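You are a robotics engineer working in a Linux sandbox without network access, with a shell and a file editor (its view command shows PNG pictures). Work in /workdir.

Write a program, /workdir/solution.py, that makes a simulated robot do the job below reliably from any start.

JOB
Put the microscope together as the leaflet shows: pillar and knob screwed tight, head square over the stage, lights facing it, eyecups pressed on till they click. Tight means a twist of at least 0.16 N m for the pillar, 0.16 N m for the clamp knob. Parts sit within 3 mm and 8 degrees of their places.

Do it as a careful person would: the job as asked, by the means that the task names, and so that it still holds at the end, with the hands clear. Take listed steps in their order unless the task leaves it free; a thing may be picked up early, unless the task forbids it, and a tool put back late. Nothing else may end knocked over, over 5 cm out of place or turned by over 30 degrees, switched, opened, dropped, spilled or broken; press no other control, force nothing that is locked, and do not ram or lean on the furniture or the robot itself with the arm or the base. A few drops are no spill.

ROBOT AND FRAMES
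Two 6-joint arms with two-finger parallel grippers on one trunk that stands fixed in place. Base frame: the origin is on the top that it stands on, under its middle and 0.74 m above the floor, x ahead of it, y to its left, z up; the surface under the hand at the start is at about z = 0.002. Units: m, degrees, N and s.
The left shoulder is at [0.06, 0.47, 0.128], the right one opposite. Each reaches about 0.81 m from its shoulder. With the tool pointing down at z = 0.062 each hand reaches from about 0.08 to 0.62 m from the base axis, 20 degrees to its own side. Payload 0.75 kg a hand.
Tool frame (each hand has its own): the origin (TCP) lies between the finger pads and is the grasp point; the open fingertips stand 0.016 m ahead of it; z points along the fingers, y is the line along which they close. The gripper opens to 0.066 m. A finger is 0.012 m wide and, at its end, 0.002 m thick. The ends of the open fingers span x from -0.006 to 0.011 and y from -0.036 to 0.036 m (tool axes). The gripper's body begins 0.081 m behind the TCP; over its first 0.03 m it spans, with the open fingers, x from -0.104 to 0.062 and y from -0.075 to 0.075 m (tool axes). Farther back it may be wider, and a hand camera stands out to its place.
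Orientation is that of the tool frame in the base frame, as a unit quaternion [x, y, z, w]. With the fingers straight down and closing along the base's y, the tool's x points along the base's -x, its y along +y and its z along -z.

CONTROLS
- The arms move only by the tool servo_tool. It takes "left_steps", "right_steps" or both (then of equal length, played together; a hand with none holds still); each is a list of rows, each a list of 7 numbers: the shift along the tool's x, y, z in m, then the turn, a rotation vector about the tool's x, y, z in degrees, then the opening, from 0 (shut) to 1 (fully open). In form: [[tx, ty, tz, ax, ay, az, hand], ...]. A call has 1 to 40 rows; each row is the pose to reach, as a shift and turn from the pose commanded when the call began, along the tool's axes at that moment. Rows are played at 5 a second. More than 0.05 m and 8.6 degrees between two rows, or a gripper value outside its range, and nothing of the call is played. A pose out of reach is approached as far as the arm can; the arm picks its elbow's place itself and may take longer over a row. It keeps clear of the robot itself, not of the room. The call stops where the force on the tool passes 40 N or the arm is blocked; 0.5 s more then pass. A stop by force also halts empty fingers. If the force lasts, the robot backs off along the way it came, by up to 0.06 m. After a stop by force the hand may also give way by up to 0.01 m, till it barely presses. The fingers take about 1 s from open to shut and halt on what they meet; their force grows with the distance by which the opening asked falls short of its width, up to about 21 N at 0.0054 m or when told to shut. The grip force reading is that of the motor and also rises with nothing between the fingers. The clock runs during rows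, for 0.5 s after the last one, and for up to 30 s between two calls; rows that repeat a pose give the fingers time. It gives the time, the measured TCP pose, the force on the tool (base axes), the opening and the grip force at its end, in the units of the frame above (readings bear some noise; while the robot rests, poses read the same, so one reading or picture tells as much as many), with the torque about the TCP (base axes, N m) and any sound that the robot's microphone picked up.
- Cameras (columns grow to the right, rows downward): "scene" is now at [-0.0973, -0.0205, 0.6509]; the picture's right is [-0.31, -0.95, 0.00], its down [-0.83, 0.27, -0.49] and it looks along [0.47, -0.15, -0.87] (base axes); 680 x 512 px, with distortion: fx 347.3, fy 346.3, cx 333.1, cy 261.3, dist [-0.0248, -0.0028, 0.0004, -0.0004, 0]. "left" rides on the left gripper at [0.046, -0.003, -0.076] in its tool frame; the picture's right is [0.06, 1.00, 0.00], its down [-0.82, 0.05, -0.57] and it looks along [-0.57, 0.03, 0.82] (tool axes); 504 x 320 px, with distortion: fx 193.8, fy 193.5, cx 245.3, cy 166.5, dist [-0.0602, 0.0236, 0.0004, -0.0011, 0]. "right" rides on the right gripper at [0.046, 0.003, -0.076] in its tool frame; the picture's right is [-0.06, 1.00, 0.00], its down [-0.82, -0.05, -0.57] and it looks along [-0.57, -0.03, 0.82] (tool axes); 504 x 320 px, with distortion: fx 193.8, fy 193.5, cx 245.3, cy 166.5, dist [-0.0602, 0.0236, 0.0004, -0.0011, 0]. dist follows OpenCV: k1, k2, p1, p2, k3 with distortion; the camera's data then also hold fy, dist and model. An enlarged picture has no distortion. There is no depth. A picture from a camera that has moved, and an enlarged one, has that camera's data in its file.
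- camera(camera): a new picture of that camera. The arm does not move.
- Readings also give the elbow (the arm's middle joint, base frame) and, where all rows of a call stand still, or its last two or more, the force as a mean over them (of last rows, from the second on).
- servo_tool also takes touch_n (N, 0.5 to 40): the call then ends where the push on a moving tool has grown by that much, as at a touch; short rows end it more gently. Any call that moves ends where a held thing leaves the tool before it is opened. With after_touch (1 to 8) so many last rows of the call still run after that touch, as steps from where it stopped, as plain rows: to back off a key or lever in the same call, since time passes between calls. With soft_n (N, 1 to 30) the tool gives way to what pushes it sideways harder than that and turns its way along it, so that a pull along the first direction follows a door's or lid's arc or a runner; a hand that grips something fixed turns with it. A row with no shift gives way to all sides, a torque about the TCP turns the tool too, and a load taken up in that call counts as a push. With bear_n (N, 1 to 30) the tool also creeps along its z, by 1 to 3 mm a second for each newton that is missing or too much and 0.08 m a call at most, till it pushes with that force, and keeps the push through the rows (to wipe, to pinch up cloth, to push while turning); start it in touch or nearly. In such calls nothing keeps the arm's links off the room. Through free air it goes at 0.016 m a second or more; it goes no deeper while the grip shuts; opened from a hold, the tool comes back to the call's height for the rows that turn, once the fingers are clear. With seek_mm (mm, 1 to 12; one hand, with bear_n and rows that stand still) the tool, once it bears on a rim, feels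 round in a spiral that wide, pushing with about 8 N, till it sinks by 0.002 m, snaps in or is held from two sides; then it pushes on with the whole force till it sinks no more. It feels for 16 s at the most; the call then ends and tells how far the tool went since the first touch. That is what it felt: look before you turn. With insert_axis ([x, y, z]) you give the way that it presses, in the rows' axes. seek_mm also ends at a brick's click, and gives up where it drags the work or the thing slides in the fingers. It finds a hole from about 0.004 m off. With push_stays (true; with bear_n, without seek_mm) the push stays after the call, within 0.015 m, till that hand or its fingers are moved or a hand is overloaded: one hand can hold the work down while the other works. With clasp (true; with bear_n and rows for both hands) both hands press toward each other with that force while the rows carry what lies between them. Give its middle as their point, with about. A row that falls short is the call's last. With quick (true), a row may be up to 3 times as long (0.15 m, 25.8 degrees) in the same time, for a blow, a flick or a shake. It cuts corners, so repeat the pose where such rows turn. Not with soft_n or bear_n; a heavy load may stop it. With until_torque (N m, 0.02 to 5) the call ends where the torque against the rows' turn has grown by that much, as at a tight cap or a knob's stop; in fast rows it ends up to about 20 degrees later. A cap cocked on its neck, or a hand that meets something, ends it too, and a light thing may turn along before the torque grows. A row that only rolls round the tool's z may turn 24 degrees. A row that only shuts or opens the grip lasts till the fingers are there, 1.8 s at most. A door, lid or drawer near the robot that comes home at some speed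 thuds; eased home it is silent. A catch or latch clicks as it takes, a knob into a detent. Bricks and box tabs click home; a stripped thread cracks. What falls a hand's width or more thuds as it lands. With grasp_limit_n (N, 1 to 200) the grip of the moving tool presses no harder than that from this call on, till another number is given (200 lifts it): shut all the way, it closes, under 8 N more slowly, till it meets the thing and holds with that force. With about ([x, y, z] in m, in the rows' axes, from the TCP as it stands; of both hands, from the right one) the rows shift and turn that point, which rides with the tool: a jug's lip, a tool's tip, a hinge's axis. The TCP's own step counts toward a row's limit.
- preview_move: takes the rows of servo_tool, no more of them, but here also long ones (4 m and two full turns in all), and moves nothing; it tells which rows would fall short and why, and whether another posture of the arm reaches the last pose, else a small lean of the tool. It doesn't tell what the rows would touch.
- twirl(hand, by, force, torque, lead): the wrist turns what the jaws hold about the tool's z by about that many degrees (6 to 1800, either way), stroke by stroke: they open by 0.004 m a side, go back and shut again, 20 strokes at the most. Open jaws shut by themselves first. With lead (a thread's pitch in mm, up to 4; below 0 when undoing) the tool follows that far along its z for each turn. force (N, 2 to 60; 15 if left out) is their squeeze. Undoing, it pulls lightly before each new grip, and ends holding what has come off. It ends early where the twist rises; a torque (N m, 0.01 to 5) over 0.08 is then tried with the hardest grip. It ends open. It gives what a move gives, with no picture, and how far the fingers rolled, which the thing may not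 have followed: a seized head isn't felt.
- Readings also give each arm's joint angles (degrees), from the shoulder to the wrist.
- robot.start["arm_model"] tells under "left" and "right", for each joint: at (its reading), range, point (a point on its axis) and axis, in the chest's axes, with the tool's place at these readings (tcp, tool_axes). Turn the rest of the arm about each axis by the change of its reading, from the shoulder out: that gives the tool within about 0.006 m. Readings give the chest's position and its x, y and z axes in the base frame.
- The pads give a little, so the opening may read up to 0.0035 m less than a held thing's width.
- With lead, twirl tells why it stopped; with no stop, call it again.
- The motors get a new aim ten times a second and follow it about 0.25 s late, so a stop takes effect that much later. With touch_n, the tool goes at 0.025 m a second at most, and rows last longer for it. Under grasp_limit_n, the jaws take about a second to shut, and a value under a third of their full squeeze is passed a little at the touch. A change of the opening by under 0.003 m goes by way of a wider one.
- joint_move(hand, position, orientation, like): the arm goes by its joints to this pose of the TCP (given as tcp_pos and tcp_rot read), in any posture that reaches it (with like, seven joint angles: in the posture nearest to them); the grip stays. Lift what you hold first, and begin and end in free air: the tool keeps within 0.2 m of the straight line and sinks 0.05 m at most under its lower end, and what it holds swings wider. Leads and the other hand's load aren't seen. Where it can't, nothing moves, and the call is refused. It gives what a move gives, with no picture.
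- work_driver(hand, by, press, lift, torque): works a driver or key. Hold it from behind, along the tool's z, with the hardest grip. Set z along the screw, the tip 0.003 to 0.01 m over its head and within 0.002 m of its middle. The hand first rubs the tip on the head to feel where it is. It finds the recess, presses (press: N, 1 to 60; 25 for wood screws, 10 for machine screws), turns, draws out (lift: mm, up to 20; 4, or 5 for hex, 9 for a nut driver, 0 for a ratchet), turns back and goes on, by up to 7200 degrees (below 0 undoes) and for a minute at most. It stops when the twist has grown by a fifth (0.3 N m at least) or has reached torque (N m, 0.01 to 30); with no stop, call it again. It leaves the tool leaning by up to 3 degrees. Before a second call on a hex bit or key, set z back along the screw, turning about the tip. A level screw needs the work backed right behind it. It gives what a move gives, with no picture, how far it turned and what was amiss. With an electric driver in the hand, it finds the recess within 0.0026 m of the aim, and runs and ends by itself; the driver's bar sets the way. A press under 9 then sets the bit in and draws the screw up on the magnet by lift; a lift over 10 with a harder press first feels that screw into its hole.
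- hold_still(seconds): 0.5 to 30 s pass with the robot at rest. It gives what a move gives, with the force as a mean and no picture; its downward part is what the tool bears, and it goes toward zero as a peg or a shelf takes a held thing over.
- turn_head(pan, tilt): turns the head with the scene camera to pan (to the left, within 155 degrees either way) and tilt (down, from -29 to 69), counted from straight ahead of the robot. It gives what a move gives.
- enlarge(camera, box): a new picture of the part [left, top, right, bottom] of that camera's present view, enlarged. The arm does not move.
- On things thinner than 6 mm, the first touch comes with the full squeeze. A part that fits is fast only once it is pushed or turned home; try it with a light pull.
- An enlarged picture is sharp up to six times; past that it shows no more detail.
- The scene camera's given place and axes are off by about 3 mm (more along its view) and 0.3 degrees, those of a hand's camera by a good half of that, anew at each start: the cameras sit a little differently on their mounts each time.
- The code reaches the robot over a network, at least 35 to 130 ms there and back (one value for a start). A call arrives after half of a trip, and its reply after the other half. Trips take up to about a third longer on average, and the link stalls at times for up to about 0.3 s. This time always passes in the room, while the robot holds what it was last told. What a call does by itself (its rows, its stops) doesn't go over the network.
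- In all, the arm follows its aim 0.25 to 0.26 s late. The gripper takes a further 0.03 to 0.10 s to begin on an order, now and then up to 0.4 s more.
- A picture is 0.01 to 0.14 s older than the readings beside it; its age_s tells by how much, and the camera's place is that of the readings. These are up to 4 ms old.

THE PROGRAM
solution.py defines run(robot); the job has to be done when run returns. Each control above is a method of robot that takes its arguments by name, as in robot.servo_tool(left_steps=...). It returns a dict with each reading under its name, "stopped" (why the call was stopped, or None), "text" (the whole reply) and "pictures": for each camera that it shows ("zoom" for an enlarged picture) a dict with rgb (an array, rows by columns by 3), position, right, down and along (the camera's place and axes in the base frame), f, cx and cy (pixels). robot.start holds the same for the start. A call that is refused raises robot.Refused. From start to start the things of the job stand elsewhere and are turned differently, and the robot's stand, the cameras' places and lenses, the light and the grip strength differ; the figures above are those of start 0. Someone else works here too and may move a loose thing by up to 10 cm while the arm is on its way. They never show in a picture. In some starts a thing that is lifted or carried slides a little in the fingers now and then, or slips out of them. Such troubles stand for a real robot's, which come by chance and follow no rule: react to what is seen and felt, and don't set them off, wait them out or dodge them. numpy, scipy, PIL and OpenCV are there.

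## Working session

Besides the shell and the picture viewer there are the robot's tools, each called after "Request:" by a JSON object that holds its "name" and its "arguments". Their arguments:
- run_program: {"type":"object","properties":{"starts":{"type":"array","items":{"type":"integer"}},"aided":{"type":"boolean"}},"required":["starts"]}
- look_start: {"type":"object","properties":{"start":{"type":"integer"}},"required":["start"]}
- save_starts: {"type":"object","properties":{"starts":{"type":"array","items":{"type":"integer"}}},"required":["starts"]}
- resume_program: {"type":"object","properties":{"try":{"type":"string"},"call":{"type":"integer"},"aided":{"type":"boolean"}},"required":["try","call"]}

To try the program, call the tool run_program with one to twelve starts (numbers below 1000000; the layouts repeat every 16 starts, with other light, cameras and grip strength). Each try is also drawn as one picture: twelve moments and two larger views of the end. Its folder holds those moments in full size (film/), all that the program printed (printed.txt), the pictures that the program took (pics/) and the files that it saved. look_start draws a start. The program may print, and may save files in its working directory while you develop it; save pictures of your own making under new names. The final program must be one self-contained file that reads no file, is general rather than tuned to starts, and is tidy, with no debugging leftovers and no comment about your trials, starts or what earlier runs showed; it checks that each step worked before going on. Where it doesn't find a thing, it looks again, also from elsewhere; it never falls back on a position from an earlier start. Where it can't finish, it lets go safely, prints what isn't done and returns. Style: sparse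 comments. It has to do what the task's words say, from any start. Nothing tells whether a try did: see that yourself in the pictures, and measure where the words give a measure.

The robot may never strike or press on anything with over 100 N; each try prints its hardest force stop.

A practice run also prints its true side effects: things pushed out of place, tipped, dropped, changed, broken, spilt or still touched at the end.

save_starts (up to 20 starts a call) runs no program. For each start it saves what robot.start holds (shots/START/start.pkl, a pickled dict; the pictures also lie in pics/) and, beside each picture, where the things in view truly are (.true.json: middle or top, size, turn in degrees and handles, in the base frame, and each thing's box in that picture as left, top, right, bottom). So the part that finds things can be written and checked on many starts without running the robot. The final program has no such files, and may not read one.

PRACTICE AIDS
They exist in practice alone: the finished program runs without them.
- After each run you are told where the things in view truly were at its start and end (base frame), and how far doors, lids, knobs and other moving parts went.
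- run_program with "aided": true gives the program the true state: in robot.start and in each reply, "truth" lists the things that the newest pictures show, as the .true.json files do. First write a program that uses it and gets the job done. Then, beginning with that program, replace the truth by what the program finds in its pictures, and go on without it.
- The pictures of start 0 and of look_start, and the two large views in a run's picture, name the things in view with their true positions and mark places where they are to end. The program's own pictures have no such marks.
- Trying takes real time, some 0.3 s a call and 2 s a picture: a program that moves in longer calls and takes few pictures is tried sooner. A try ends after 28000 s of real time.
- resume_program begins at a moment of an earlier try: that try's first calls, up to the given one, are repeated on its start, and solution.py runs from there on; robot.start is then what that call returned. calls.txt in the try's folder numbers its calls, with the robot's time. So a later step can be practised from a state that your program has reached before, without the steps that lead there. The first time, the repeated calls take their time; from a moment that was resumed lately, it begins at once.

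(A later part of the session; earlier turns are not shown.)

```bash
cd /workdir; cat src/h_plan.py
```

```text
# ---------------------------------------------------------------- planning

TABLE, TIP, STEEPEST = 0.002, 16.0, 62
FINGER_DOTS = [np.vstack([p[p[:, 2] > -0.02], q[q[:, 2] <= -0.02]]) for p, q in ((m.skin, m.dots(6 * MM)) for m in FINGERS)]
PALM_DOTS = PALM.dots(11 * MM)
ROBOT_DOTS = np.vstack([MAST.dots(6 * MM)] + [FOOT.dots(6 * MM) + p * (1, 1, 0) for p in SHOULDER.values()])
KEPT_CLEAR = np.array([(2, s * 34, -11, 108) for s in (1, -1)] + [(-3, s * 32, -80, 136) for s in (1, -1)] + [(-96, 0, -105, 108)]) * MM
MAST_ZONES = [(vec(0.004, 0, 0), EZ, 0.042, 0.0415), (vec(0.004, 0, 0.1), unit(vec(-0.37, 0, 1)), 0.5, 0.072)]

# Where each part may be pinched: the point (mm), the width there, the way across, how far the tips may pass the point, and a cost.
PINCHES = {
    'plate': [((0, 0, 6), 59.6, EY, (3.0,), 0)],
    'light': [((0, 0, z), 15.6, EX, (7.0, 4.5, 2.5), cost) for z, cost in ((23, 0), (27, 0.15), (19, 0.3))]
    + [((0, 0, 45), 5.6, EX, (4.5, 2.5), 3), ((0, 0, 4), 9.5, EX, (4.5, 2.5), 3.5)],
    'pillar': [((0, 0, 83), 30, EY, (13.0,), 0), ((0, 0, 62), 30, EY, (10.0, 7.0), 0.15)],
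    'bracket': [((0, 74, 30), 31.6, EX, (10.0,), 0), ((0, 60, 22), 42.4, EZ, (10.0,), 3)],
    'knob': [((0, 0, 17.5), 33.2, EY, (10.0,), 0)],
    'head': [((0, 0, 66), 55, EY, (6.5,), 0), ((0, 0, 30), 48.6, EX, (8.0,), 3)],
    'eyepiece': [((0, 0, 27), 29.4, EY, (6.0,), 0)],
    'eyecup': [((0, 0, 14), 38, EY, (8.0,), 0)],
}
SCREWED = ('pillar', 'knob')
MAKESHIFT = 3


class Grasp:
    def __init__(self, mesh, point, width, closing, lean, depth, cost, play):
        self.point, self.closing, self.lean, self.depth, self.cost = vec(*point), closing, lean, depth, cost
        self.width, self.opening = width * MM, min(width * MM + play, WIDEST)
        self.tool = self.frame(closing)
        x, _, z = apply(inv(self.tool), mesh.points).T
        self.standoff = max(0.04, 0.03 - z[np.abs(x) < 0.022].min(initial=0))

    def frame(self, closing):
        R = tool_axes(rot(closing, self.lean) @ (EX if abs(closing[2]) == 1 else -EZ), closing)
        return pose(R, (self.point - R @ (0.3, 0, TIP - self.depth)) * MM)

    def tool_at(self, part):
        """The tool's pose for the part as it now lies, with the fingertips clear of what it lies on."""
        closing = self.closing
        if part.kind in ROUND + ('light',) and abs(part.T[2, 2]) < 0.9:
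            across = unit(np.cross(part.T[2, :3], EZ))
            closing = across * np.sign(across @ closing)
        T = part.T @ self.frame(closing)
        short = max(lowest(part), 0) + 1.5 * MM - apply(T, finger_dots(self.opening))[:, 2].min()
        return backed(T, max(short, 0) / -T[2, 2])


def grasps(part, cramped=False):
    """The ways to hold a part as it lies; the cramped ones open less and take it anywhere."""
    def closings(way):
        if part.kind == 'light':
            across = unit(np.cross(part.T[2, :3], EZ))
            return [across, -across] if part.T[2, 2] < 0.9 else [level(a) for a in range(0, 360, 45)]
        return [way] if part.kind in ROUND else [way, -way]

    options = [Grasp(part.mesh, point, width, closing, lean, depth, cost + 0.25 * k + 0.6 * (play < 0.016), play)
               for point, width, way, depths, cost in PINCHES[part.kind] if cramped or cost < MAKESHIFT
               for k, depth in enumerate(depths) for closing in closings(way) for play in (0.016, 0.009)[:1 + cramped]
               for lean in np.arange(-180, 180, 15 if cramped else 7.5)]
    tree = cKDTree(part.mesh.skin)

    def fits(grasp):
        hand = np.vstack([finger_dots(grasp.width + extra) for extra in (0.005, 0.016)] + [PALM_DOTS])
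        hand = np.vstack([apply(backed(grasp.tool, d), hand) for d in (0, 0.012, 0.024)])
        hand = hand[np.all((hand > tree.mins - 2 * MM) & (hand < tree.maxes + 2 * MM), 1)]
        return tree.query(hand, distance_upper_bound=2 * MM)[0].min(initial=1) > 1.6 * MM

    downs = [-T[2, :3] for T in twins(part.kind, part.T)[:2]]
    return [g for g in options if min(abs(g.lean) - 30, *(angle(g.tool[:3, 2], down) for down in downs)) < STEEPEST and fits(g)]


def finger_dots(width):
    return np.vstack([dots + sign * EY * width / 2 for dots, sign in zip(FINGER_DOTS, (1, -1))])


def twins(kind, T):
    """The poses in which a part looks just the same."""
    if kind not in ROUND:
        return [T, T @ pose(rot(EZ, 180))] if kind == 'head' else [T]
    if abs(T[2, 2]) > 0.9:
        return [T @ pose(rot(EZ, a)) for a in range(0, 360, 15)]
    return [T @ pose(rot(EZ, heading(T[2, :3]) + a)) for a in (0, 180)]


def backed(T, distance):
    return T @ shift(0, 0, -distance)


def raised(T, height):
    return shift(0, 0, height) @ T


class Room:
    """Tells how far a hand and its load stay from everything else."""

    def __init__(self, bodies, walls, watcher, shunned=()):
        self.watcher, self.shunned = watcher, shunned
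        dots = np.vstack([walls, ROBOT_DOTS] + [apply(b.T, b.mesh.skin) for b in bodies])
        self.tree, roof = cKDTree(dots, 32, balanced_tree=False), np.full((256, 256), -1.0)
        np.maximum.at(roof, self.cells(dots), dots[:, 2])
        self.roofs = {k: cv2.dilate(roof, np.ones((2 * k + 1,) * 2)) for k in (2, 3, 9, 16)}

    @staticmethod
    def cells(points):
        return tuple((points[:, :2].T * 100 + 128).astype(int))

    def free(self, points, cm=3):
        """The least distance from the points to anything, up to so many cm."""
        most = cm / 100
        points = points[points[:, 2] < self.roofs[cm][self.cells(points)] + most]
        for some in points[::12], points:
            most = self.tree.query(some, distance_upper_bound=most)[0].min(initial=most)
        return most

    def around(self, arm, q, widths, floor=TABLE):
        """The clearance of the fingers, and of the rest of the arm."""
        T, places, _ = chain(arm.side, q + arm.error[:6])
        T = moved(T, arm.error[6:])
        fingers, palm = apply(T, np.vstack([finger_dots(w) for w in widths])), apply(T, PALM_DOTS)
        forearm = self.free(np.linspace(places[2], places[3], 10), 9) - 0.05
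        return (self.free(fingers, 2) if fingers[:, 2].min() > floor + 1.4 * MM else 0.0,
                min(self.free(palm, 3) - 0.004, palm[:, 2].min() - TABLE, forearm))


def off_body(side, T):
    """How far the gripper stays outside the zones that the robot keeps clear round the arm's foot and the mast."""
    p = KEPT_CLEAR[:, :3] @ np.swapaxes(T[..., :3, :3], -1, -2) + T[..., None, :3, 3]
    gaps = [np.linalg.norm(np.maximum(np.abs(p - SHOULDER[side] * (1, 1, 0)) - (0.024, 0.022, 0.036), 0), axis=-1)]
    for foot, way, length, slack in MAST_ZONES:
        along = np.clip((p - foot) @ way, 0, length)
        gaps.append(np.linalg.norm(p - foot - along[..., None] * way, axis=-1) + slack)
    return np.min(np.min(gaps, 0) - KEPT_CLEAR[:, 3], -1)


def posture_costs(arm, grasp, poses):
    """How awkward it is for the arm to hold a part in these poses."""
    T = poses @ grasp.tool
    tilt = np.degrees(np.arccos(np.clip(-T[..., 2, 2], -1, 1)))
    if tilt.min() > STEEPEST:
        return tilt + np.inf
    stances = np.array([T, backed(T, grasp.standoff), raised(T, 0.045)])
    q, clear = arm.reach(stances, 6), off_body(arm.side, stances).min(0)
    cost = (tilt / 40) ** 2 + 0.3 * (q[0, ..., 3] / 90) ** 2 + 0.3 * (q[0, ..., 5] / 150) ** 4
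    cost += 3 * ramp(q[..., 4].min(0), 35, 10) + 3 * ramp(q[..., 2].min(0), 40, 15) + 6 * ramp(clear, 0.025, -0.005) ** 2
    return np.where((tilt < STEEPEST) & (clear > -0.005) & (np.ptp(q, axis=0).max(-1) < 45), cost, np.inf)


class Site:
    """The poses that a part may have at one end of a move, and what it costs an arm to hold it there."""

    def __init__(self, room, part, poses):
        self.room, self.poses = room, np.array(poses)
        self.floor, self.bounds, self.costs = max(lowest(Body(part.mesh, poses[0])), 0), {}, {}

    def postures(self, arm, grasp):
        if (arm, grasp) not in self.bounds:
            self.bounds[arm, grasp] = posture_costs(arm, grasp, self.poses)
        return self.bounds[arm, grasp]

    def crowding(self, arm, grasp, T):
        stances = [(T, (grasp.opening, (grasp.opening + grasp.width) / 2, grasp.width))]
        stances += [(way(T, d), (grasp.opening,)) for way, far in ((backed, grasp.standoff), (raised, 0.035)) for d in (0.015, far)]
        fingers = rest = np.inf
        for P, widths in stances:
            q = arm.joints(P)
            fingers, rest = np.minimum((fingers, rest), (0, 0) if q is None else self.room.around(arm, q, widths, self.floor))
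            if fingers < 1.8 * MM or rest < 6 * MM:
                return np.inf
        sights = apply(T, np.array([[x, y, 0.012] for x in (-0.012, 0.012) for y in (-0.012, 0.012)]))
        hidden = np.mean(cast([Body(PALM, T)], self.room.watcher, unit(sights - self.room.watcher))[3] >= 0)
        failed = sum(norm(d[:3]) < 0.02 and norm(d[3:]) < 0.5 for d in (gap(T, P) for P in self.room.shunned))
        return 3 * ramp(fingers, 8 * MM, 1 * MM) ** 2 + 3 * ramp(rest, 22 * MM, 5 * MM) ** 2 + 0.8 * hidden + 2.5 * failed

    def best(self, arm, grasp):
        """The least cost, and the part's pose for it."""
        if (arm, grasp) not in self.costs:
            bounds, best = self.postures(arm, grasp), (np.inf, None)
            for k in np.argsort(bounds):
                if bounds[k] >= best[0] - 0.1:
                    break
                best = min(best, (bounds[k] + self.crowding(arm, grasp, self.poses[k] @ grasp.tool), self.poses[k]), key=lambda b: b[0])
            self.costs[arm, grasp] = best
        return self.costs[arm, grasp]


class Anywhere:
    """The site of a part that is in the hand already, or that has no further goal."""

    def postures(self, arm, grasp):
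        return np.zeros(1)

    def best(self, arm, grasp):
        return 0.0, None


class Move:
    def __init__(self, cost=np.inf, arm=None, grasp=None, start=None, end=None):
        self.cost, self.arm, self.grasp, self.start, self.end = cost, arm, grasp, start, end


def best_move(start, end, holds, limit=np.inf):
    """The cheapest of the holds (an arm and a grasp each) for taking a part from one site to the other."""
    best = Move(limit)
    holds = [hold for hold in holds if start.postures(*hold).min() < limit]
    bounds = [hold[1].cost + start.postures(*hold).min() + end.postures(*hold).min() for hold in holds]
    for k in np.argsort(bounds):
        if bounds[k] >= best.cost - 0.1:
            break
        arm, grasp = holds[k]
        first, A = start.best(arm, grasp)
        if grasp.cost + first + end.postures(arm, grasp).min() < best.cost:
            second, B = end.best(arm, grasp)
            best = min(best, Move(grasp.cost + first + second, arm, grasp, A, B), key=lambda m: m.cost)
    return best if best.arm else Move()


def best_detour(room, part, start, end, stops, holds_in, holds_out, limit=30):
    """The cost of the cheapest way by one of the stops (a cost and its poses each), and the move to that stop."""
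    if not stops:
        return np.inf, Move()
    poses = np.array([T for _, twin in stops for T in twin])
    firsts = np.cumsum([0] + [len(twin) for _, twin in stops[:-1]])
    bounds, usable = np.array([cost for cost, _ in stops]), []
    for site, holds in (start, holds_in), (end, holds_out):
        bound = np.full(len(stops), np.inf)
        usable.append([])
        for arm, grasp in sorted(holds, key=lambda hold: hold[1].cost + site.postures(*hold).min()):
            if site.postures(arm, grasp).min() < limit:
                here = grasp.cost + np.minimum.reduceat(posture_costs(arm, grasp, poses), firsts)
                if np.any(here + site.postures(arm, grasp).min() < np.minimum(bound + 1, limit)) and site.best(arm, grasp)[0] < limit:
                    bound = np.minimum(bound, here + site.best(arm, grasp)[0])
                    usable[-1].append((arm, grasp))
        bounds = bounds + bound
    best = (limit, Move())
    for k in np.argsort(bounds)[:60]:
        if bounds[k] >= best[0] - 0.5:
            break
        stop, left = Site(room, part, stops[k][1]), best[0] - stops[k][0]
        onward = best_move(stop, end, usable[1], left).cost
        first = best_move(start, stop, usable[0], left - onward)
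        if first.arm:
            best = (stops[k][0] + first.cost + onward, first)
    return best if best[1].arm else (np.inf, Move())


def lying_up(part):
    """What will point up when the part is put on its side, much as it lies."""
    up = part.T[2, :3] * (1, 1, 0) if part.kind == 'light' else EX
    ups = [unit(up + 1e-9) * np.cos(a) + EZ * np.sin(a) for a in np.radians(np.arange(-25, 26))]
    return min(ups, key=lambda u: part.mesh.middle * EZ @ u - (part.mesh.points @ u).min())


def route(room, arm, T, load):
    """Joint stations from where the arm is to a pose, lifted as far as it takes to pass everything."""
    end, best = arm.joints(T), (0.0, None)
    if end is None:
        raise Trouble(f'the {arm.side} arm does not reach')

    def above(P, height, drawn):
        Q = raised(P, max(height - P[2, 3], 0))
        inward = unit((SHOULDER[arm.side] - P[:3, 3]) * (1, 1, 0))
        for pull in np.arange(drawn, 0.2, 0.02):
            q = arm.joints(shift(inward * pull) @ Q)
            if q is not None and q[2] > 22 or pull == 0 and height <= P[2, 3]:
                return q
        return None

    def clearance(q):
        clear = min(room.around(arm, q, (max(arm.opening, arm.width),)))
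        P = arm.true(q)
        points = apply(P, np.vstack([load, [0, arm.width / 2, TIP * MM]]))
        return min(clear, room.free(points), points[:, 2].min() - TABLE, off_body(arm.side, P) + 0.006)

    ends = [(arm.T, clearance(arm.q)), (T, clearance(end))]
    heights = np.r_[0, np.arange(min(arm.T[2, 3], T[2, 3]) + 0.03, 0.45, 0.035)]
    for (first, last), height in itertools.product(((0, 0), (0.05, 0), (0, 0.05), (-0.04, -0.04)), heights):
        stations = [arm.q, above(arm.T, height, first), above(T, height, last), end]
        if any(q is None for q in stations) or max(np.abs(stations[k] - stations[k + 1]).max() for k in (0, 2)) > 100:
            continue
        share = 1.0
        for q in arm.paced(stations, 0.02):
            place = arm.true(q)[:3, 3]
            need = min([0.018] + [0.7 * clear + 0.2 * norm(place - P[:3, 3]) for P, clear in ends])
            share = min(share, clearance(q) / max(need, 1e-4))
            if share < best[0]:
                break
        if share >= 1:
            return stations
        best = max(best, (share, stations), key=lambda b: b[0])
    if best[0] < 0.4:
        raise Trouble(f'the {arm.side} arm has no clear way')
    return best[1]
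```

```bash
cd /workdir; cat src/i_bench.py
```

```text
# ---------------------------------------------------------------- seeing the bench

AREA = (0.04, 0.62, -0.6, 0.27)
SIGHT = (-0.05, 0.76, -0.68, 0.36)
PARK = {'left': (0.27, 0.45, 0.3), 'right': (0.27, -0.56, 0.3)}
LOOKOUTS = [('right', 0.24, -0.46), ('right', 0.44, -0.42), ('right', 0.2, -0.22), ('left', 0.26, 0.2), ('right', 0.42, -0.16)]
BASE_DOUBT = doubt((1, 1, 0.1), (0.05, 0.05, 0.5))


class Lost(Trouble):
    def __init__(self, part, how='is not where it was'):
        super().__init__(f'the {part.kind} {how}')
        self.part = part


def stack_doubts(host):
    """How a fitted part and those that carry it may have moved on one another."""
    if host.parent is None:
        return {host: BASE_DOUBT} if host.mesh else {}
    swivel = host.T[:3, :3] @ vec(0, STUD - STAGE, 0) * MM if host.kind == 'bracket' else np.zeros(3)
    return {host: doubt(0.5, (0.5, 0.5, 2.5), pivot=swivel)} | stack_doubts(host.parent)


def pointing_down(side, place):
    place = vec(*place)
    return pose(tool_axes(-EZ, level(heading(place - SHOULDER[side]) + 90)), place)


def corners(body):
    return apply(body.T, body.mesh.points[::5])


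def blot(image, top, bodies):
    for body in bodies:
        hull = cv2.convexHull(top.project(apply(body.T, body.mesh.points)).astype(np.int32))
        cv2.fillConvexPoly(image, hull, 0)
        cv2.polylines(image, [hull], True, 0, 9)
    return image


def leaflet_dots(top, bodies):
    """Points on the sheets that lean against the wall, and on the wall behind them."""
    rgb = top.rgb
    paper = (np.ptp(rgb, axis=2) < 0.2 * rgb.max(2)).astype(np.uint8)
    paper = cv2.morphologyEx(paper, cv2.MORPH_CLOSE, np.ones((9, 9)))
    paper = blot(paper, top, [b for b in bodies if b.kind in ('base', 'head', 'bracket', 'pillar')])
    paper = cv2.morphologyEx(paper, cv2.MORPH_OPEN, np.ones((60, 50)))
    labels = cv2.connectedComponents(paper)[1]
    paper = np.isin(labels, labels[0][labels[0] > 0])
    paper[int((SIGHT[1] - 0.36) * MAP_SCALE):] = False
    u = np.arange(0, paper.shape[1], 5)
    u = u[paper[:, u].any(0)]
    if not len(u):
        return np.zeros((0, 3))
    feet = np.column_stack([SIGHT[1] - (len(paper) - paper[::-1, u].argmax(0)) / MAP_SCALE, SIGHT[3] - u / MAP_SCALE, 0 * u])
    sheets = feet[:, None] + np.linspace(0, 1, 60)[:, None] * vec(0.16, 0, 0.27)
    wall = np.stack(np.meshgrid(np.percentile(feet[:, 0], 50) + 0.16, np.arange(-0.7, 0.5, 0.01), np.arange(0, 0.6, 0.01)), -1)
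    return np.vstack([sheets.reshape(-1, 3), wall.reshape(-1, 3)])


def bare_spots(top, bodies):
    """Places on the table, each with the distance to the nearest edge that is not one of these bodies'."""
    smooth = cv2.GaussianBlur(top.rgb, (0, 0), 1.2)
    slope = np.linalg.norm(np.dstack([cv2.Sobel(smooth, -1, *d) for d in ((1, 0), (0, 1))]), axis=2)
    plain = (blot(slope, top, bodies) < 0.25) & top.seen
    clear = cv2.distanceTransform(plain.astype(np.uint8), cv2.DIST_L2, 5) / MAP_SCALE
    places = np.array([(x, y, 0) for x in np.arange(0.1, 0.5, 0.02) for y in np.arange(-0.5, 0.11, 0.02)])
    u, v = top.project(places).astype(int).T
    return places, clear[v, u]


class Bench:
    """Keeps track of the parts and the hands by what the cameras show."""

    def __init__(self, robot):
        self.robot = robot
        self.arms = {side: Arm(robot, side) for side in ('right', 'left')}
        self.missing = [Body(MESHES[kind], kind=kind) for kind, n in COUNT.items() for _ in range(n)]
        self.base = self.missing[0]
        self.parts, self.inspected, self.shunned, self.walls, self.scene = [], [], [], np.zeros((0, 3)), None

    def loose(self):
        return [p for p in self.parts if p.parent is None and p.kind in PINCHES]

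    def room(self, *without):
        return Room([p for p in self.parts if p not in without], self.walls, self.scene.T[:3, 3], self.shunned)

    def robot_bodies(self, whole=False):
        return [Body(MAST)] + [b for arm in self.arms.values() for b in [arm.hand] + arm.fingers + (arm.links() if whole else [])]

    def carry(self, arm, T):
        load = apply(arm.held.local, arm.held.mesh.skin[::3]) if arm.held else np.zeros((0, 3))
        arm.follow(arm.paced(route(self.room(arm.held), arm, T, load), 0.03 if arm.held else 0.04))

    def park(self, arm):
        T = pointing_down(arm.side, PARK[arm.side])
        if norm(arm.T[:3, 3] - T[:3, 3]) > 0.05:
            self.carry(arm, T)

    def take_turn(self, arm):
        for other in self.arms.values():
            if other is not arm:
                self.park(other)
        if not arm.calibrated:
            self.calibrate(arm)

    def chart(self):
        views = [self.scene.view(balance=not self.parts)]
        x0, x1, y0, y1 = AREA
        box = zoom_box(views[0], np.array([[x, y, z] for x in (x0, x1) for y in (y0, y1) for z in (0, 0.1)]), 0)
        return views + self.scene.tiles(box, 3, 3)

    def survey(self):
        """Clears the view, finds the parts, and corrects the scene camera's place by them."""
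        for arm in self.arms.values():
            out = arm.T[:3, 3] - SHOULDER[arm.side]
            lifted = SHOULDER[arm.side] * (1, 1, 0) + level(heading(out)) * min(norm(out[:2]), 0.38) + EZ * max(0.3, arm.T[2, 3])
            stations = [arm.near(pointing_down(arm.side, p)) for p in (lifted, PARK[arm.side])]
            arm.follow(arm.paced([arm.q] + stations, 0.04))
        for pan, tilt in (-22, 56), (-32, 52), (-12, 60):
            self.robot.turn_head(pan=pan, tilt=tilt)
            self.scene = Eye(self.robot, 'scene', self.robot.camera(camera='scene')['pictures']['scene'])
            views = self.chart()
            top = map_of(views, SIGHT)
            self.find(top, AREA)
            if self.base in self.parts:
                break
        else:
            raise Trouble('the base was not found')
        free = {p: lying_doubt(p) for p in self.parts}
        free[self.base], free[self.scene] = doubt((6, 6, 0.1), (0.05, 0.05, 5)), doubt(4, 0.4)
        fit(views[1:] + self.scene.zoom(corners(self.base)), self.parts, free, reaches=(3, 2, 1.2, 1))
        top = map_of(views, SIGHT)
        self.find_all(top)
        self.walls, self.spots = leaflet_dots(top, self.parts), bare_spots(top, self.parts)

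    def find(self, top, area, **how):
        """Takes up those of the missing parts that the map shows."""
        wanted = [p for p in self.missing if p.parent is None]
        if wanted:
            for body in detect(top, [p.kind for p in wanted], self.parts + self.robot_bodies(), area, **how):
                part = next(p for p in self.missing if p.kind == body.kind and p.parent is None)
                part.T = resting('base', EZ, heading(body.T[:3, 0]), body.middle, TABLE) if part is self.base else body.T
                self.parts += [p for p in self.missing if p.rides_on(part)]
                self.missing = [p for p in self.missing if p not in self.parts]

    def find_all(self, top, area=SIGHT):
        """Looks for the missing parts where they were, as they usually stand, as they lie after a fall, and on the base."""
        self.find(top, area, guesses=self.guesses())
        self.find(top, area, ups=FALLEN)
        if self.base in self.parts:
            x, y, _ = self.base.middle
            ups = {kind: USUAL[kind] + FALLEN.get(kind, []) for kind in PINCHES}
            self.find(top, (x - 0.1, x + 0.1, y - 0.1, y + 0.1), ups=ups, floor=0.021)

    def guesses(self):
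        return [(p.kind, p.T, 0.01) for p in self.missing if p.local[:3, 3].any()]

    def forget(self, part):
        part.attach(None)
        self.missing += [p for p in self.parts if p.rides_on(part)]
        self.parts = [p for p in self.parts if p not in self.missing]
        self.inspected = [p for p in self.inspected if p in self.parts]

    def strays(self, view, least, parts):
        """The parts that the view should show plainly, but does not."""
        others = self.parts + self.robot_bodies(whole=True)
        return [p for p in parts if colour_share(view, p, others)[1] > (0.3 if p is self.base else 0.8) and quality(view, p, others) < least]

    def watch(self):
        for part in self.strays(self.scene.view(), 0.3, self.loose() + [self.base]):
            raise Lost(part)

    def verify(self, top, parts, doubts, least=0.5):
        """Follows the parts that have moved a little, and forgets those that are gone."""
        for part in self.strays(top, 0.65, parts):
            fit([top], list(doubts(part)), doubts(part), self.parts, (5, 3, 1.5))
        for part in self.strays(top, least, parts):
            self.forget(part)

    def review(self):
        """Looks the bench over again, and finds the parts that are no longer where they were."""
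        for arm in self.arms.values():
            self.park(arm)
        top = map_of(self.chart(), SIGHT)
        self.verify(top, [self.base] * (self.base in self.parts), lambda part: {part: BASE_DOUBT / 4})
        if self.base in self.missing:
            self.find(top, SIGHT, guesses=self.guesses())
        self.verify(top, [p for p in self.parts if p.parent and p.rides_on(self.base)], stack_doubts, 0.35)
        self.verify(top, [p for p in self.parts if p.parent is None and p is not self.base], lambda part: {part: 4 * lying_doubt(part)})
        self.find_all(top)
        self.spots = bare_spots(top, self.parts)

    def search(self, kind):
        """Looks for a part with the hands' cameras, from one place after another."""
        part = next(p for p in self.missing if p.kind == kind)
        aim = part.middle if part.local[:3, 3].any() else vec(0.35, -0.15, 0)
        for side, x, y in sorted(LOOKOUTS, key=lambda at: abs(norm(aim[:2] - at[1:]) - 0.22)):
            arm = self.arms[side]
            T = pose(tool_axes(-EZ, level(heading(aim - (x, y, 0)) + 90)), (x, y, 0.3))
            if arm.held or arm.joints(T) is None:
                continue
            self.take_turn(arm)
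            arm.opening = WIDEST
            self.carry(arm, T)
            views = [arm.eye.view()]
            views += arm.eye.tiles([0, 0, *views[0].size], 2, 2)
            self.align(arm, views[0])
            self.find_all(map_of(views, SIGHT))
            if sum(p.kind == kind for p in self.missing) == 0 or part in self.parts:
                return
        raise Trouble(f'the {kind} is nowhere to be seen')

    def calibrate(self, arm):
        """Finds where the hand truly is, from over the table, and where its camera sits on it."""
        aim = self.base.middle if arm.side == 'right' else vec(0.24, 0.1, 0)
        arm.opening = WIDEST
        self.carry(arm, pointing_down(arm.side, aim * (1, 1, 0) + (0, -0.04 if arm.side == 'right' else 0.04, 0.24)))
        wide = arm.eye.view(balance=True)
        tips = np.vstack([apply(f.T, np.array([[0, 0, 0.016], [0, 0, -0.02]])) for f in arm.fingers])
        fit(arm.eye.zoom(tips, 25), arm.fingers, {arm.eye: doubt(1.5, 0.1)}, reaches=(3, 2, 1))
        covariance = self.align(arm, wide)[1]
        if covariance is None:
            raise Trouble(f'the {arm.side} camera does not show the parts')
        arm.learn(covariance)
        arm.calibrated = True

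    def sight(self, arm, views, landmarks, subjects, reaches, priors):
        """Fits the hand and the subjects, allowing for small errors in the landmarks' places."""
        loose = {b: doubt(2, 2) if b.kind == 'light' else doubt(0.8, 0.5) for b in landmarks if b not in subjects and b is not self.base}
        kept = {b: b.local for b in loose}
        share, covariance = fit(views, [b for b in dict.fromkeys([*subjects, *landmarks]) if b.mesh], {arm.hand: arm.doubt()} | subjects | loose,
                                self.parts + self.robot_bodies(), reaches, priors, most=160)
        for b, local in kept.items():
            b.local = local
        return share, covariance[:6, :6]

    def align(self, arm, view):
        """Corrects the hand's pose by all that its camera shows."""
        shown = [p for p in self.parts if not p.rides_on(arm.hand) and view.shows(view.project(p.middle), -40)]
        prior, best = arm.T, (0.0, arm.T, None)
        root, chance = np.linalg.cholesky(np.linalg.inv(arm.doubt())), np.random.default_rng(0)
        reaches = (10, 5, 2.5, 1.5) if arm.calibrated else (25, 15, 8, 4, 2)
        for attempt in range(12 if shown else 0):
            arm.hand.T = moved(prior, root @ chance.normal(size=6) * (attempt > 0))
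            share, covariance = self.sight(arm, [view], shown, {}, reaches, {arm.hand: prior})
            best = max(best, (share, arm.T, covariance), key=lambda b: b[0])
            if best[0] > (0.6 if arm.calibrated else 0.7) - 0.02 * attempt:
                break
        arm.hand.T = best[1] if best[0] > 0.35 else prior
        return shown, best[2] if best[0] > 0.35 else None

    def portrait(self, part):
        """The scene camera's view of a resting part, for use when a hand hides it."""
        views = self.scene.zoom(corners(part), 14)
        for view in views:
            view.robot_then = [Body(b.mesh, b.T) for b in self.robot_bodies(whole=True)]
        return views

    def inspect(self, part):
        """Finds how high a part lies, by looking at it from a second place."""
        for arm in sorted(self.arms.values(), key=lambda arm: norm(part.middle - SHOULDER[arm.side]) + 0.15 * (arm.side == 'left')):
            out = (part.middle - SHOULDER[arm.side]) * (1, 1, 0)
            T = pointing_down(arm.side, SHOULDER[arm.side] * (1, 1, 0) + unit(out) * np.clip(norm(out) - 0.04, 0.2, 0.47) + EZ * 0.2)
            if arm.joints(T) is not None:
                self.take_turn(arm)
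                earlier = self.portrait(part)
                self.carry(arm, T)
                self.look(arm, {part: lying_doubt(part) / 9}, corners(part), earlier)
                break
        self.inspected.append(part)

    def look(self, arm, subjects, focus, earlier=None, least=0.42):
        """Fits the hand and the subjects (a dict of their information matrices) to close views of the focus points."""
        wide = arm.eye.view()
        close = arm.eye.zoom(focus, 25)
        far = self.scene.zoom(focus, 14) if earlier is None else earlier
        priors = {b: b.local for b in [arm.hand, self.scene, *subjects]}
        shown = self.align(arm, wide)[0]
        views, others = [wide] + close + far, self.parts + self.robot_bodies()
        for light in (b for b in subjects if b.kind == 'light'):
            find_side(light, subjects[light], views, others)
            priors[light] = light.local
        fit([wide] + far, list(subjects), subjects, others, (8, 5, 3), priors)
        parallax = {self.scene: doubt(0.1, 0.1, pivot=self.base.middle - self.scene.T[:3, 3])} if far else {}
        covariance = self.sight(arm, views, shown, subjects | parallax, (3, 1.8, 1), priors)[1]
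        scores = {b: max(quality(v, b, others) for v in views if not v.robot_then) for b in subjects}
        lost = [b for k, b in enumerate(subjects) if scores[b] < (0.3 if k else least)]
        if lost:
            for b, local in priors.items():
                b.local = local
            raise Lost(lost[0])
        arm.learn(covariance)
        return scores
```

```bash
cd /workdir; cat src/j_hands.py
```

```text
# ---------------------------------------------------------------- picking and placing

LEAN = {'pillar': 0, 'knob': 0, 'eyecup': 16, 'eyepiece': 23, 'head': 16, 'bracket': 16}
DETOUR = 2.0


class Misjudged(Exception):
    pass


def held_doubt(arm, slip=1.0):
    """How a part can have moved between the fingers."""
    pivot = apply(arm.T, vec(0, 0, 0.01)) - arm.held.T[:3, 3]
    return doubt(vec(2.5 * slip, 0.3, 2.5 * slip), vec(0.4, 6 * slip, 0.6), arm.T, pivot)


def distance(a, b):
    return cKDTree(apply(a.T, a.mesh.skin)).query(apply(b.T, b.mesh.skin[::3]))[0].min()


class Handler(Bench):
    def stops(self, part, room, side=None, room_wanted=1):
        """Poses in which the part may be put down for a while, upright or with that side up, each with a cost."""
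        up = EZ if side is None else side
        span = np.linalg.norm(apply(resting(part.kind, up), part.mesh.points)[:, :2], axis=1).max()
        places, bare = self.spots
        free = np.array([room.free(np.array([p + EZ * z for z in (0.01, 0.04, 0.08)]), 16) for p in places])
        costs = room_wanted * ramp(free - span, 0.02 + 0.03 * room_wanted, 0.01) + 1.5 * ramp(bare - span, 0.012, -0.005)
        chosen = []
        for k in np.argsort(costs):
            if bare[k] > 0.6 * span and free[k] > span + 0.012 and all(norm(places[k] - places[j]) > 0.035 for j in chosen):
                chosen.append(k)
        yaws = [0] if part.kind in ROUND and side is None else range(0, 360, 30)
        return [(costs[k], twins(part.kind, resting(part.kind, up, yaw, places[k], TABLE))) for k in chosen[:40] for yaw in yaws]

    def holds(self, part, cramped=False):
        """The holds (an arm and a grasp each) for a part as it lies, and those of them that serve to fit it."""
        holds = [(arm, grasp) for grasp in grasps(part, cramped) for arm in self.arms.values()]
        return holds, [(arm, grasp) for arm, grasp in holds if abs(grasp.lean) <= LEAN.get(part.kind, 180) and grasp.cost < MAKESHIFT]

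    def plan(self, part, goals, without=()):
        """The cost of taking the part to one of the goals, the first move of that, and whether it is the only one."""
        room = self.room(part, *without)
        perches = [T @ pose(rot(EZ, a)) for T in goals for a in (90, 180, 270) if part.kind == 'light']
        start, end = Site(room, part, twins(part.kind, part.T)), Site(room, part, [raised(T, 2 * MM) for T in goals])
        holds, last = self.holds(part)
        direct = best_move(start, end, last)
        plans = [(direct.cost, direct, True)]
        if direct.cost > DETOUR + 0.5 and best_move(start, Anywhere(), holds).arm:
            ways = [(self.stops(part, room, lying_up(part) if perches else None), last)] if not perches or part.T[2, 2] < 0.9 else []
            if perches:
                ways.append(([(1.0, [raised(T, 2 * MM)]) for T in perches], self.holds(Body(part.mesh, goals[0], kind=part.kind))[1]))
            for stops, onward in ways:
                limit = min(30, *(plan[0] - DETOUR for plan in plans))
                cost, move = best_detour(room, part, start, end, stops, holds, onward, limit)
                plans.append((cost + DETOUR, move, False))
        return min(plans, key=lambda plan: plan[0])

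    def aside(self, part, cramped=False, hold=None):
        """A move that puts the part down in the open, upright if that can be done."""
        room = self.room(part)
        holds, last = self.holds(part, cramped)
        start = Anywhere() if hold else Site(room, part, twins(part.kind, part.T))
        last = [(arm, grasp) for arm, grasp in last if arm.side == 'right']
        sides = [None] * (part.kind != 'light') + [part.side if hold else lying_up(part)] * (part.kind in ROUND + ('light',))
        for side in sides if hold or best_move(start, Anywhere(), holds).arm else []:
            stops = [(cost, poses) for cost, poses in self.stops(part, room, side, 3) if hold or norm(poses[0][:2, 3] - part.T[:2, 3]) > 0.07]
            move = best_detour(room, part, start, Anywhere(), stops, [hold] if hold else holds, last if side is None else holds)[1]
            if move.arm:
                return move
        return Move()

    def resting_on(self, part):
        """The loose parts that would be lifted along with this one."""
        way = cKDTree(np.vstack([apply(raised(part.T, h), part.mesh.skin) for h in (0.005, 0.01, 0.02, 0.035)]))
        return [p for p in self.loose() if p is not part and way.query(apply(p.T, p.mesh.skin), distance_upper_bound=0.01)[0].min() < 1.8 * MM]

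    def graspable(self, part, cramped, without):
        site = Site(self.room(part, *without), part, twins(part.kind, part.T))
        return best_move(site, Anywhere(), self.holds(part, cramped)[0]).arm

    def in_the_way(self, part, spot, works):
        """The loose parts round a body without which a plan for the part works."""
        near = sorted((p for p in self.loose() if p is not part and distance(p, spot) < 0.14), key=lambda p: distance(p, spot))
        if near and works(near):
            for group in [[p] for p in near[:4]] + [near[:k] for k in range(2, len(near) + 1)]:
                if works(group):
                    yield from group

    def approach(self, part, move):
        """Goes to the part, looks at it closely, and puts the open fingers round it."""
        arm, grasp = move.arm, move.grasp
        self.take_turn(arm)
        part.T, arm.opening, arm.grasp = move.start, grasp.opening, grasp
        self.intent, earlier = grasp.tool_at(part), self.portrait(part)
        self.carry(arm, backed(self.intent, grasp.standoff))
        self.watch()
        for distance in (grasp.standoff, 0.018):
            arm.settle(backed(grasp.tool_at(part), distance), 2.5)
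            self.look(arm, stack_doubts(part) if part.parent else {part: lying_doubt(part) * 2}, corners(part), earlier, 0.5)
            if max(apart(part.kind, part.T, move.start) / 0.012, angle(part.T[2, :3], move.start[2, :3]) / 20) > 1:
                raise Misjudged
        T = grasp.tool_at(part)
        arm.settle(backed(T, 0.018), min(2.5, (grasp.opening - grasp.width) / MM / 4))
        arm.glide(backed(T, 0.006), 0.006)
        arm.settle(backed(T, 0.005), 1.2)
        arm.glide(T, 0.003, touching=True)

    def pick(self, part, move):
        arm, grasp = move.arm, move.grasp
        self.approach(part, move)
        arm.grip(0)
        if not 0.87 * grasp.width - 0.002 < arm.width < grasp.width + 0.003:
            raise Lost(part, 'was missed')
        part.side = lying_up(part)
        part.attach(arm.hand)
        closing = part.local[1, :3] * (1, 1, 0) if part.kind in ROUND + ('light',) else grasp.closing
        point, R = apply(part.local, grasp.point * MM), swing(part.local[:3, :3] @ closing, EY)
        part.local, arm.held = pose(R, point * (1, 0, 1) - R @ point) @ part.local, part

    def lift(self, arm, height):
        """Goes straight up that far, or as far as the arm can."""
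        for share in (1, 0.75, 0.5, 0.25):
            if arm.line(arm.T, raised(arm.T, share * height), -3):
                return arm.glide(raised(arm.T, share * height), 0.008, touching=True)

    def find_in_hand(self, arm):
        """Finds the held part again after it has slid between the fingers."""
        part, view, others = arm.held, arm.eye.view(), self.parts + self.robot_bodies()
        before, offers = part.local, []
        for turn, x, z in itertools.product(range(-45, 46, 15), (-0.006, 0, 0.006), (0, 0.006, 0.012)):
            part.local = shift(x, 0, z) @ turned(before, EY, turn, vec(0, 0, 0.008))
            fit([view], [part], {part: held_doubt(arm)}, others, (5, 3, 1.5), most=100)
            offers.append((quality(view, part, others) - abs(turn) / 1000, part.local))
        part.local = max(offers, key=lambda offer: offer[0])[1]

    def hover(self, arm, host, seat, height):
        """Holds the part over its seat on the host, as both cameras see them."""
        part = arm.held
        target = lambda h: raised(host.T @ seat, h) @ inv(part.local)
        self.intent = target(0)
        self.carry(arm, target(height + 0.012))
        if not host.mesh:
            self.watch()
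        for slip, h in ((1, height + 0.012), (0.15, height), (0.1, height)):
            arm.settle(target(h), 2)
            focus = np.vstack([corners(part), apply(host.T @ seat, part.mesh.points[::5])])
            try:
                self.look(arm, {part: held_doubt(arm, slip)} | stack_doubts(host), focus, least=0.55)
            except Lost as lost:
                if lost.part is part:
                    self.find_in_hand(arm)
                self.look(arm, {part: held_doubt(arm, slip)} | stack_doubts(host), focus)
            d = gap(arm.T, target(h))
            if (h == height or not host.mesh) and norm(d[:2]) < 3 * MM and np.degrees(norm(d[3:])) < 2.5:
                break
        q = arm.joints(target(4 * MM), 0)
        fingers, rest = (0, 0) if q is None else self.room(part).around(arm, q, (arm.grasp.opening, arm.width), TABLE - 1.5 * MM)
        if fingers < 0.9 * MM or rest < 3 * MM:
            raise Trouble(f'the {part.kind} sits badly in the fingers')

    def lower(self, arm, host, seat, entry, rest=0.0, newtons=5):
        """Lets the part down past the rim at the entry height; gives the height at which it came to rest."""
        part = arm.held
        target = lambda h: raised(host.T @ seat, h) @ inv(part.local)
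        height = lambda: part.T[2, 3] - (host.T @ seat)[2, 3]
        arm.glide(target(entry + 0.005), 0.006)
        arm.settle(target(entry + 0.004), 0.9 if host.mesh else 2, part.local[:3, 3])
        goal, before = entry + 0.004, np.inf
        while goal > rest and (goal > entry or height() < goal + 2.5 * MM):
            goal = max(goal - 0.008, rest - 0.001)
            arm.glide(target(goal), 0.003, touching=True)
        while rest - 0.006 < height() < before - 1.5 * MM:
            before = height()
            arm.press(newtons)
        return height()

    def let_go(self, arm, parent=None):
        part, arm.held = arm.held, None
        part.attach(parent)
        arm.relax()
        arm.grip(arm.grasp.opening)
        self.back_off(arm)

    def back_off(self, arm):
        for share in (1, 0.75, 0.5):
            if arm.line(arm.T, backed(arm.T, share * arm.grasp.standoff), -3):
                return arm.glide(backed(arm.T, share * arm.grasp.standoff), 0.012)

    def set_down(self, arm, T):
        part, table, unsure = arm.held, Body(), 0.002
        try:
            self.hover(arm, table, T, 0.01)
        except Lost as lost:
            if lost.part is not part:
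                raise
            unsure = 0.018
        if self.lower(arm, table, T, unsure, newtons=2) > unsure + 0.006:
            raise Trouble(f'something is under the {part.kind}')
        self.let_go(arm)
        self.look(arm, {part: lying_doubt(part)}, corners(part), least=0.6)
        self.inspected.append(part)

    def put_aside(self, arm):
        """Puts down what the hand holds, as it holds it now."""
        for drop in (0, 0.008, 0.02):
            grasp = copy(arm.grasp)
            grasp.tool = backed(inv(arm.held.local), drop)
            move = self.aside(arm.held, hold=(arm, grasp))
            if move.arm:
                return self.set_down(arm, raised(move.end, drop))
        raise Trouble(f'there is no place for the {arm.held.kind}')
```

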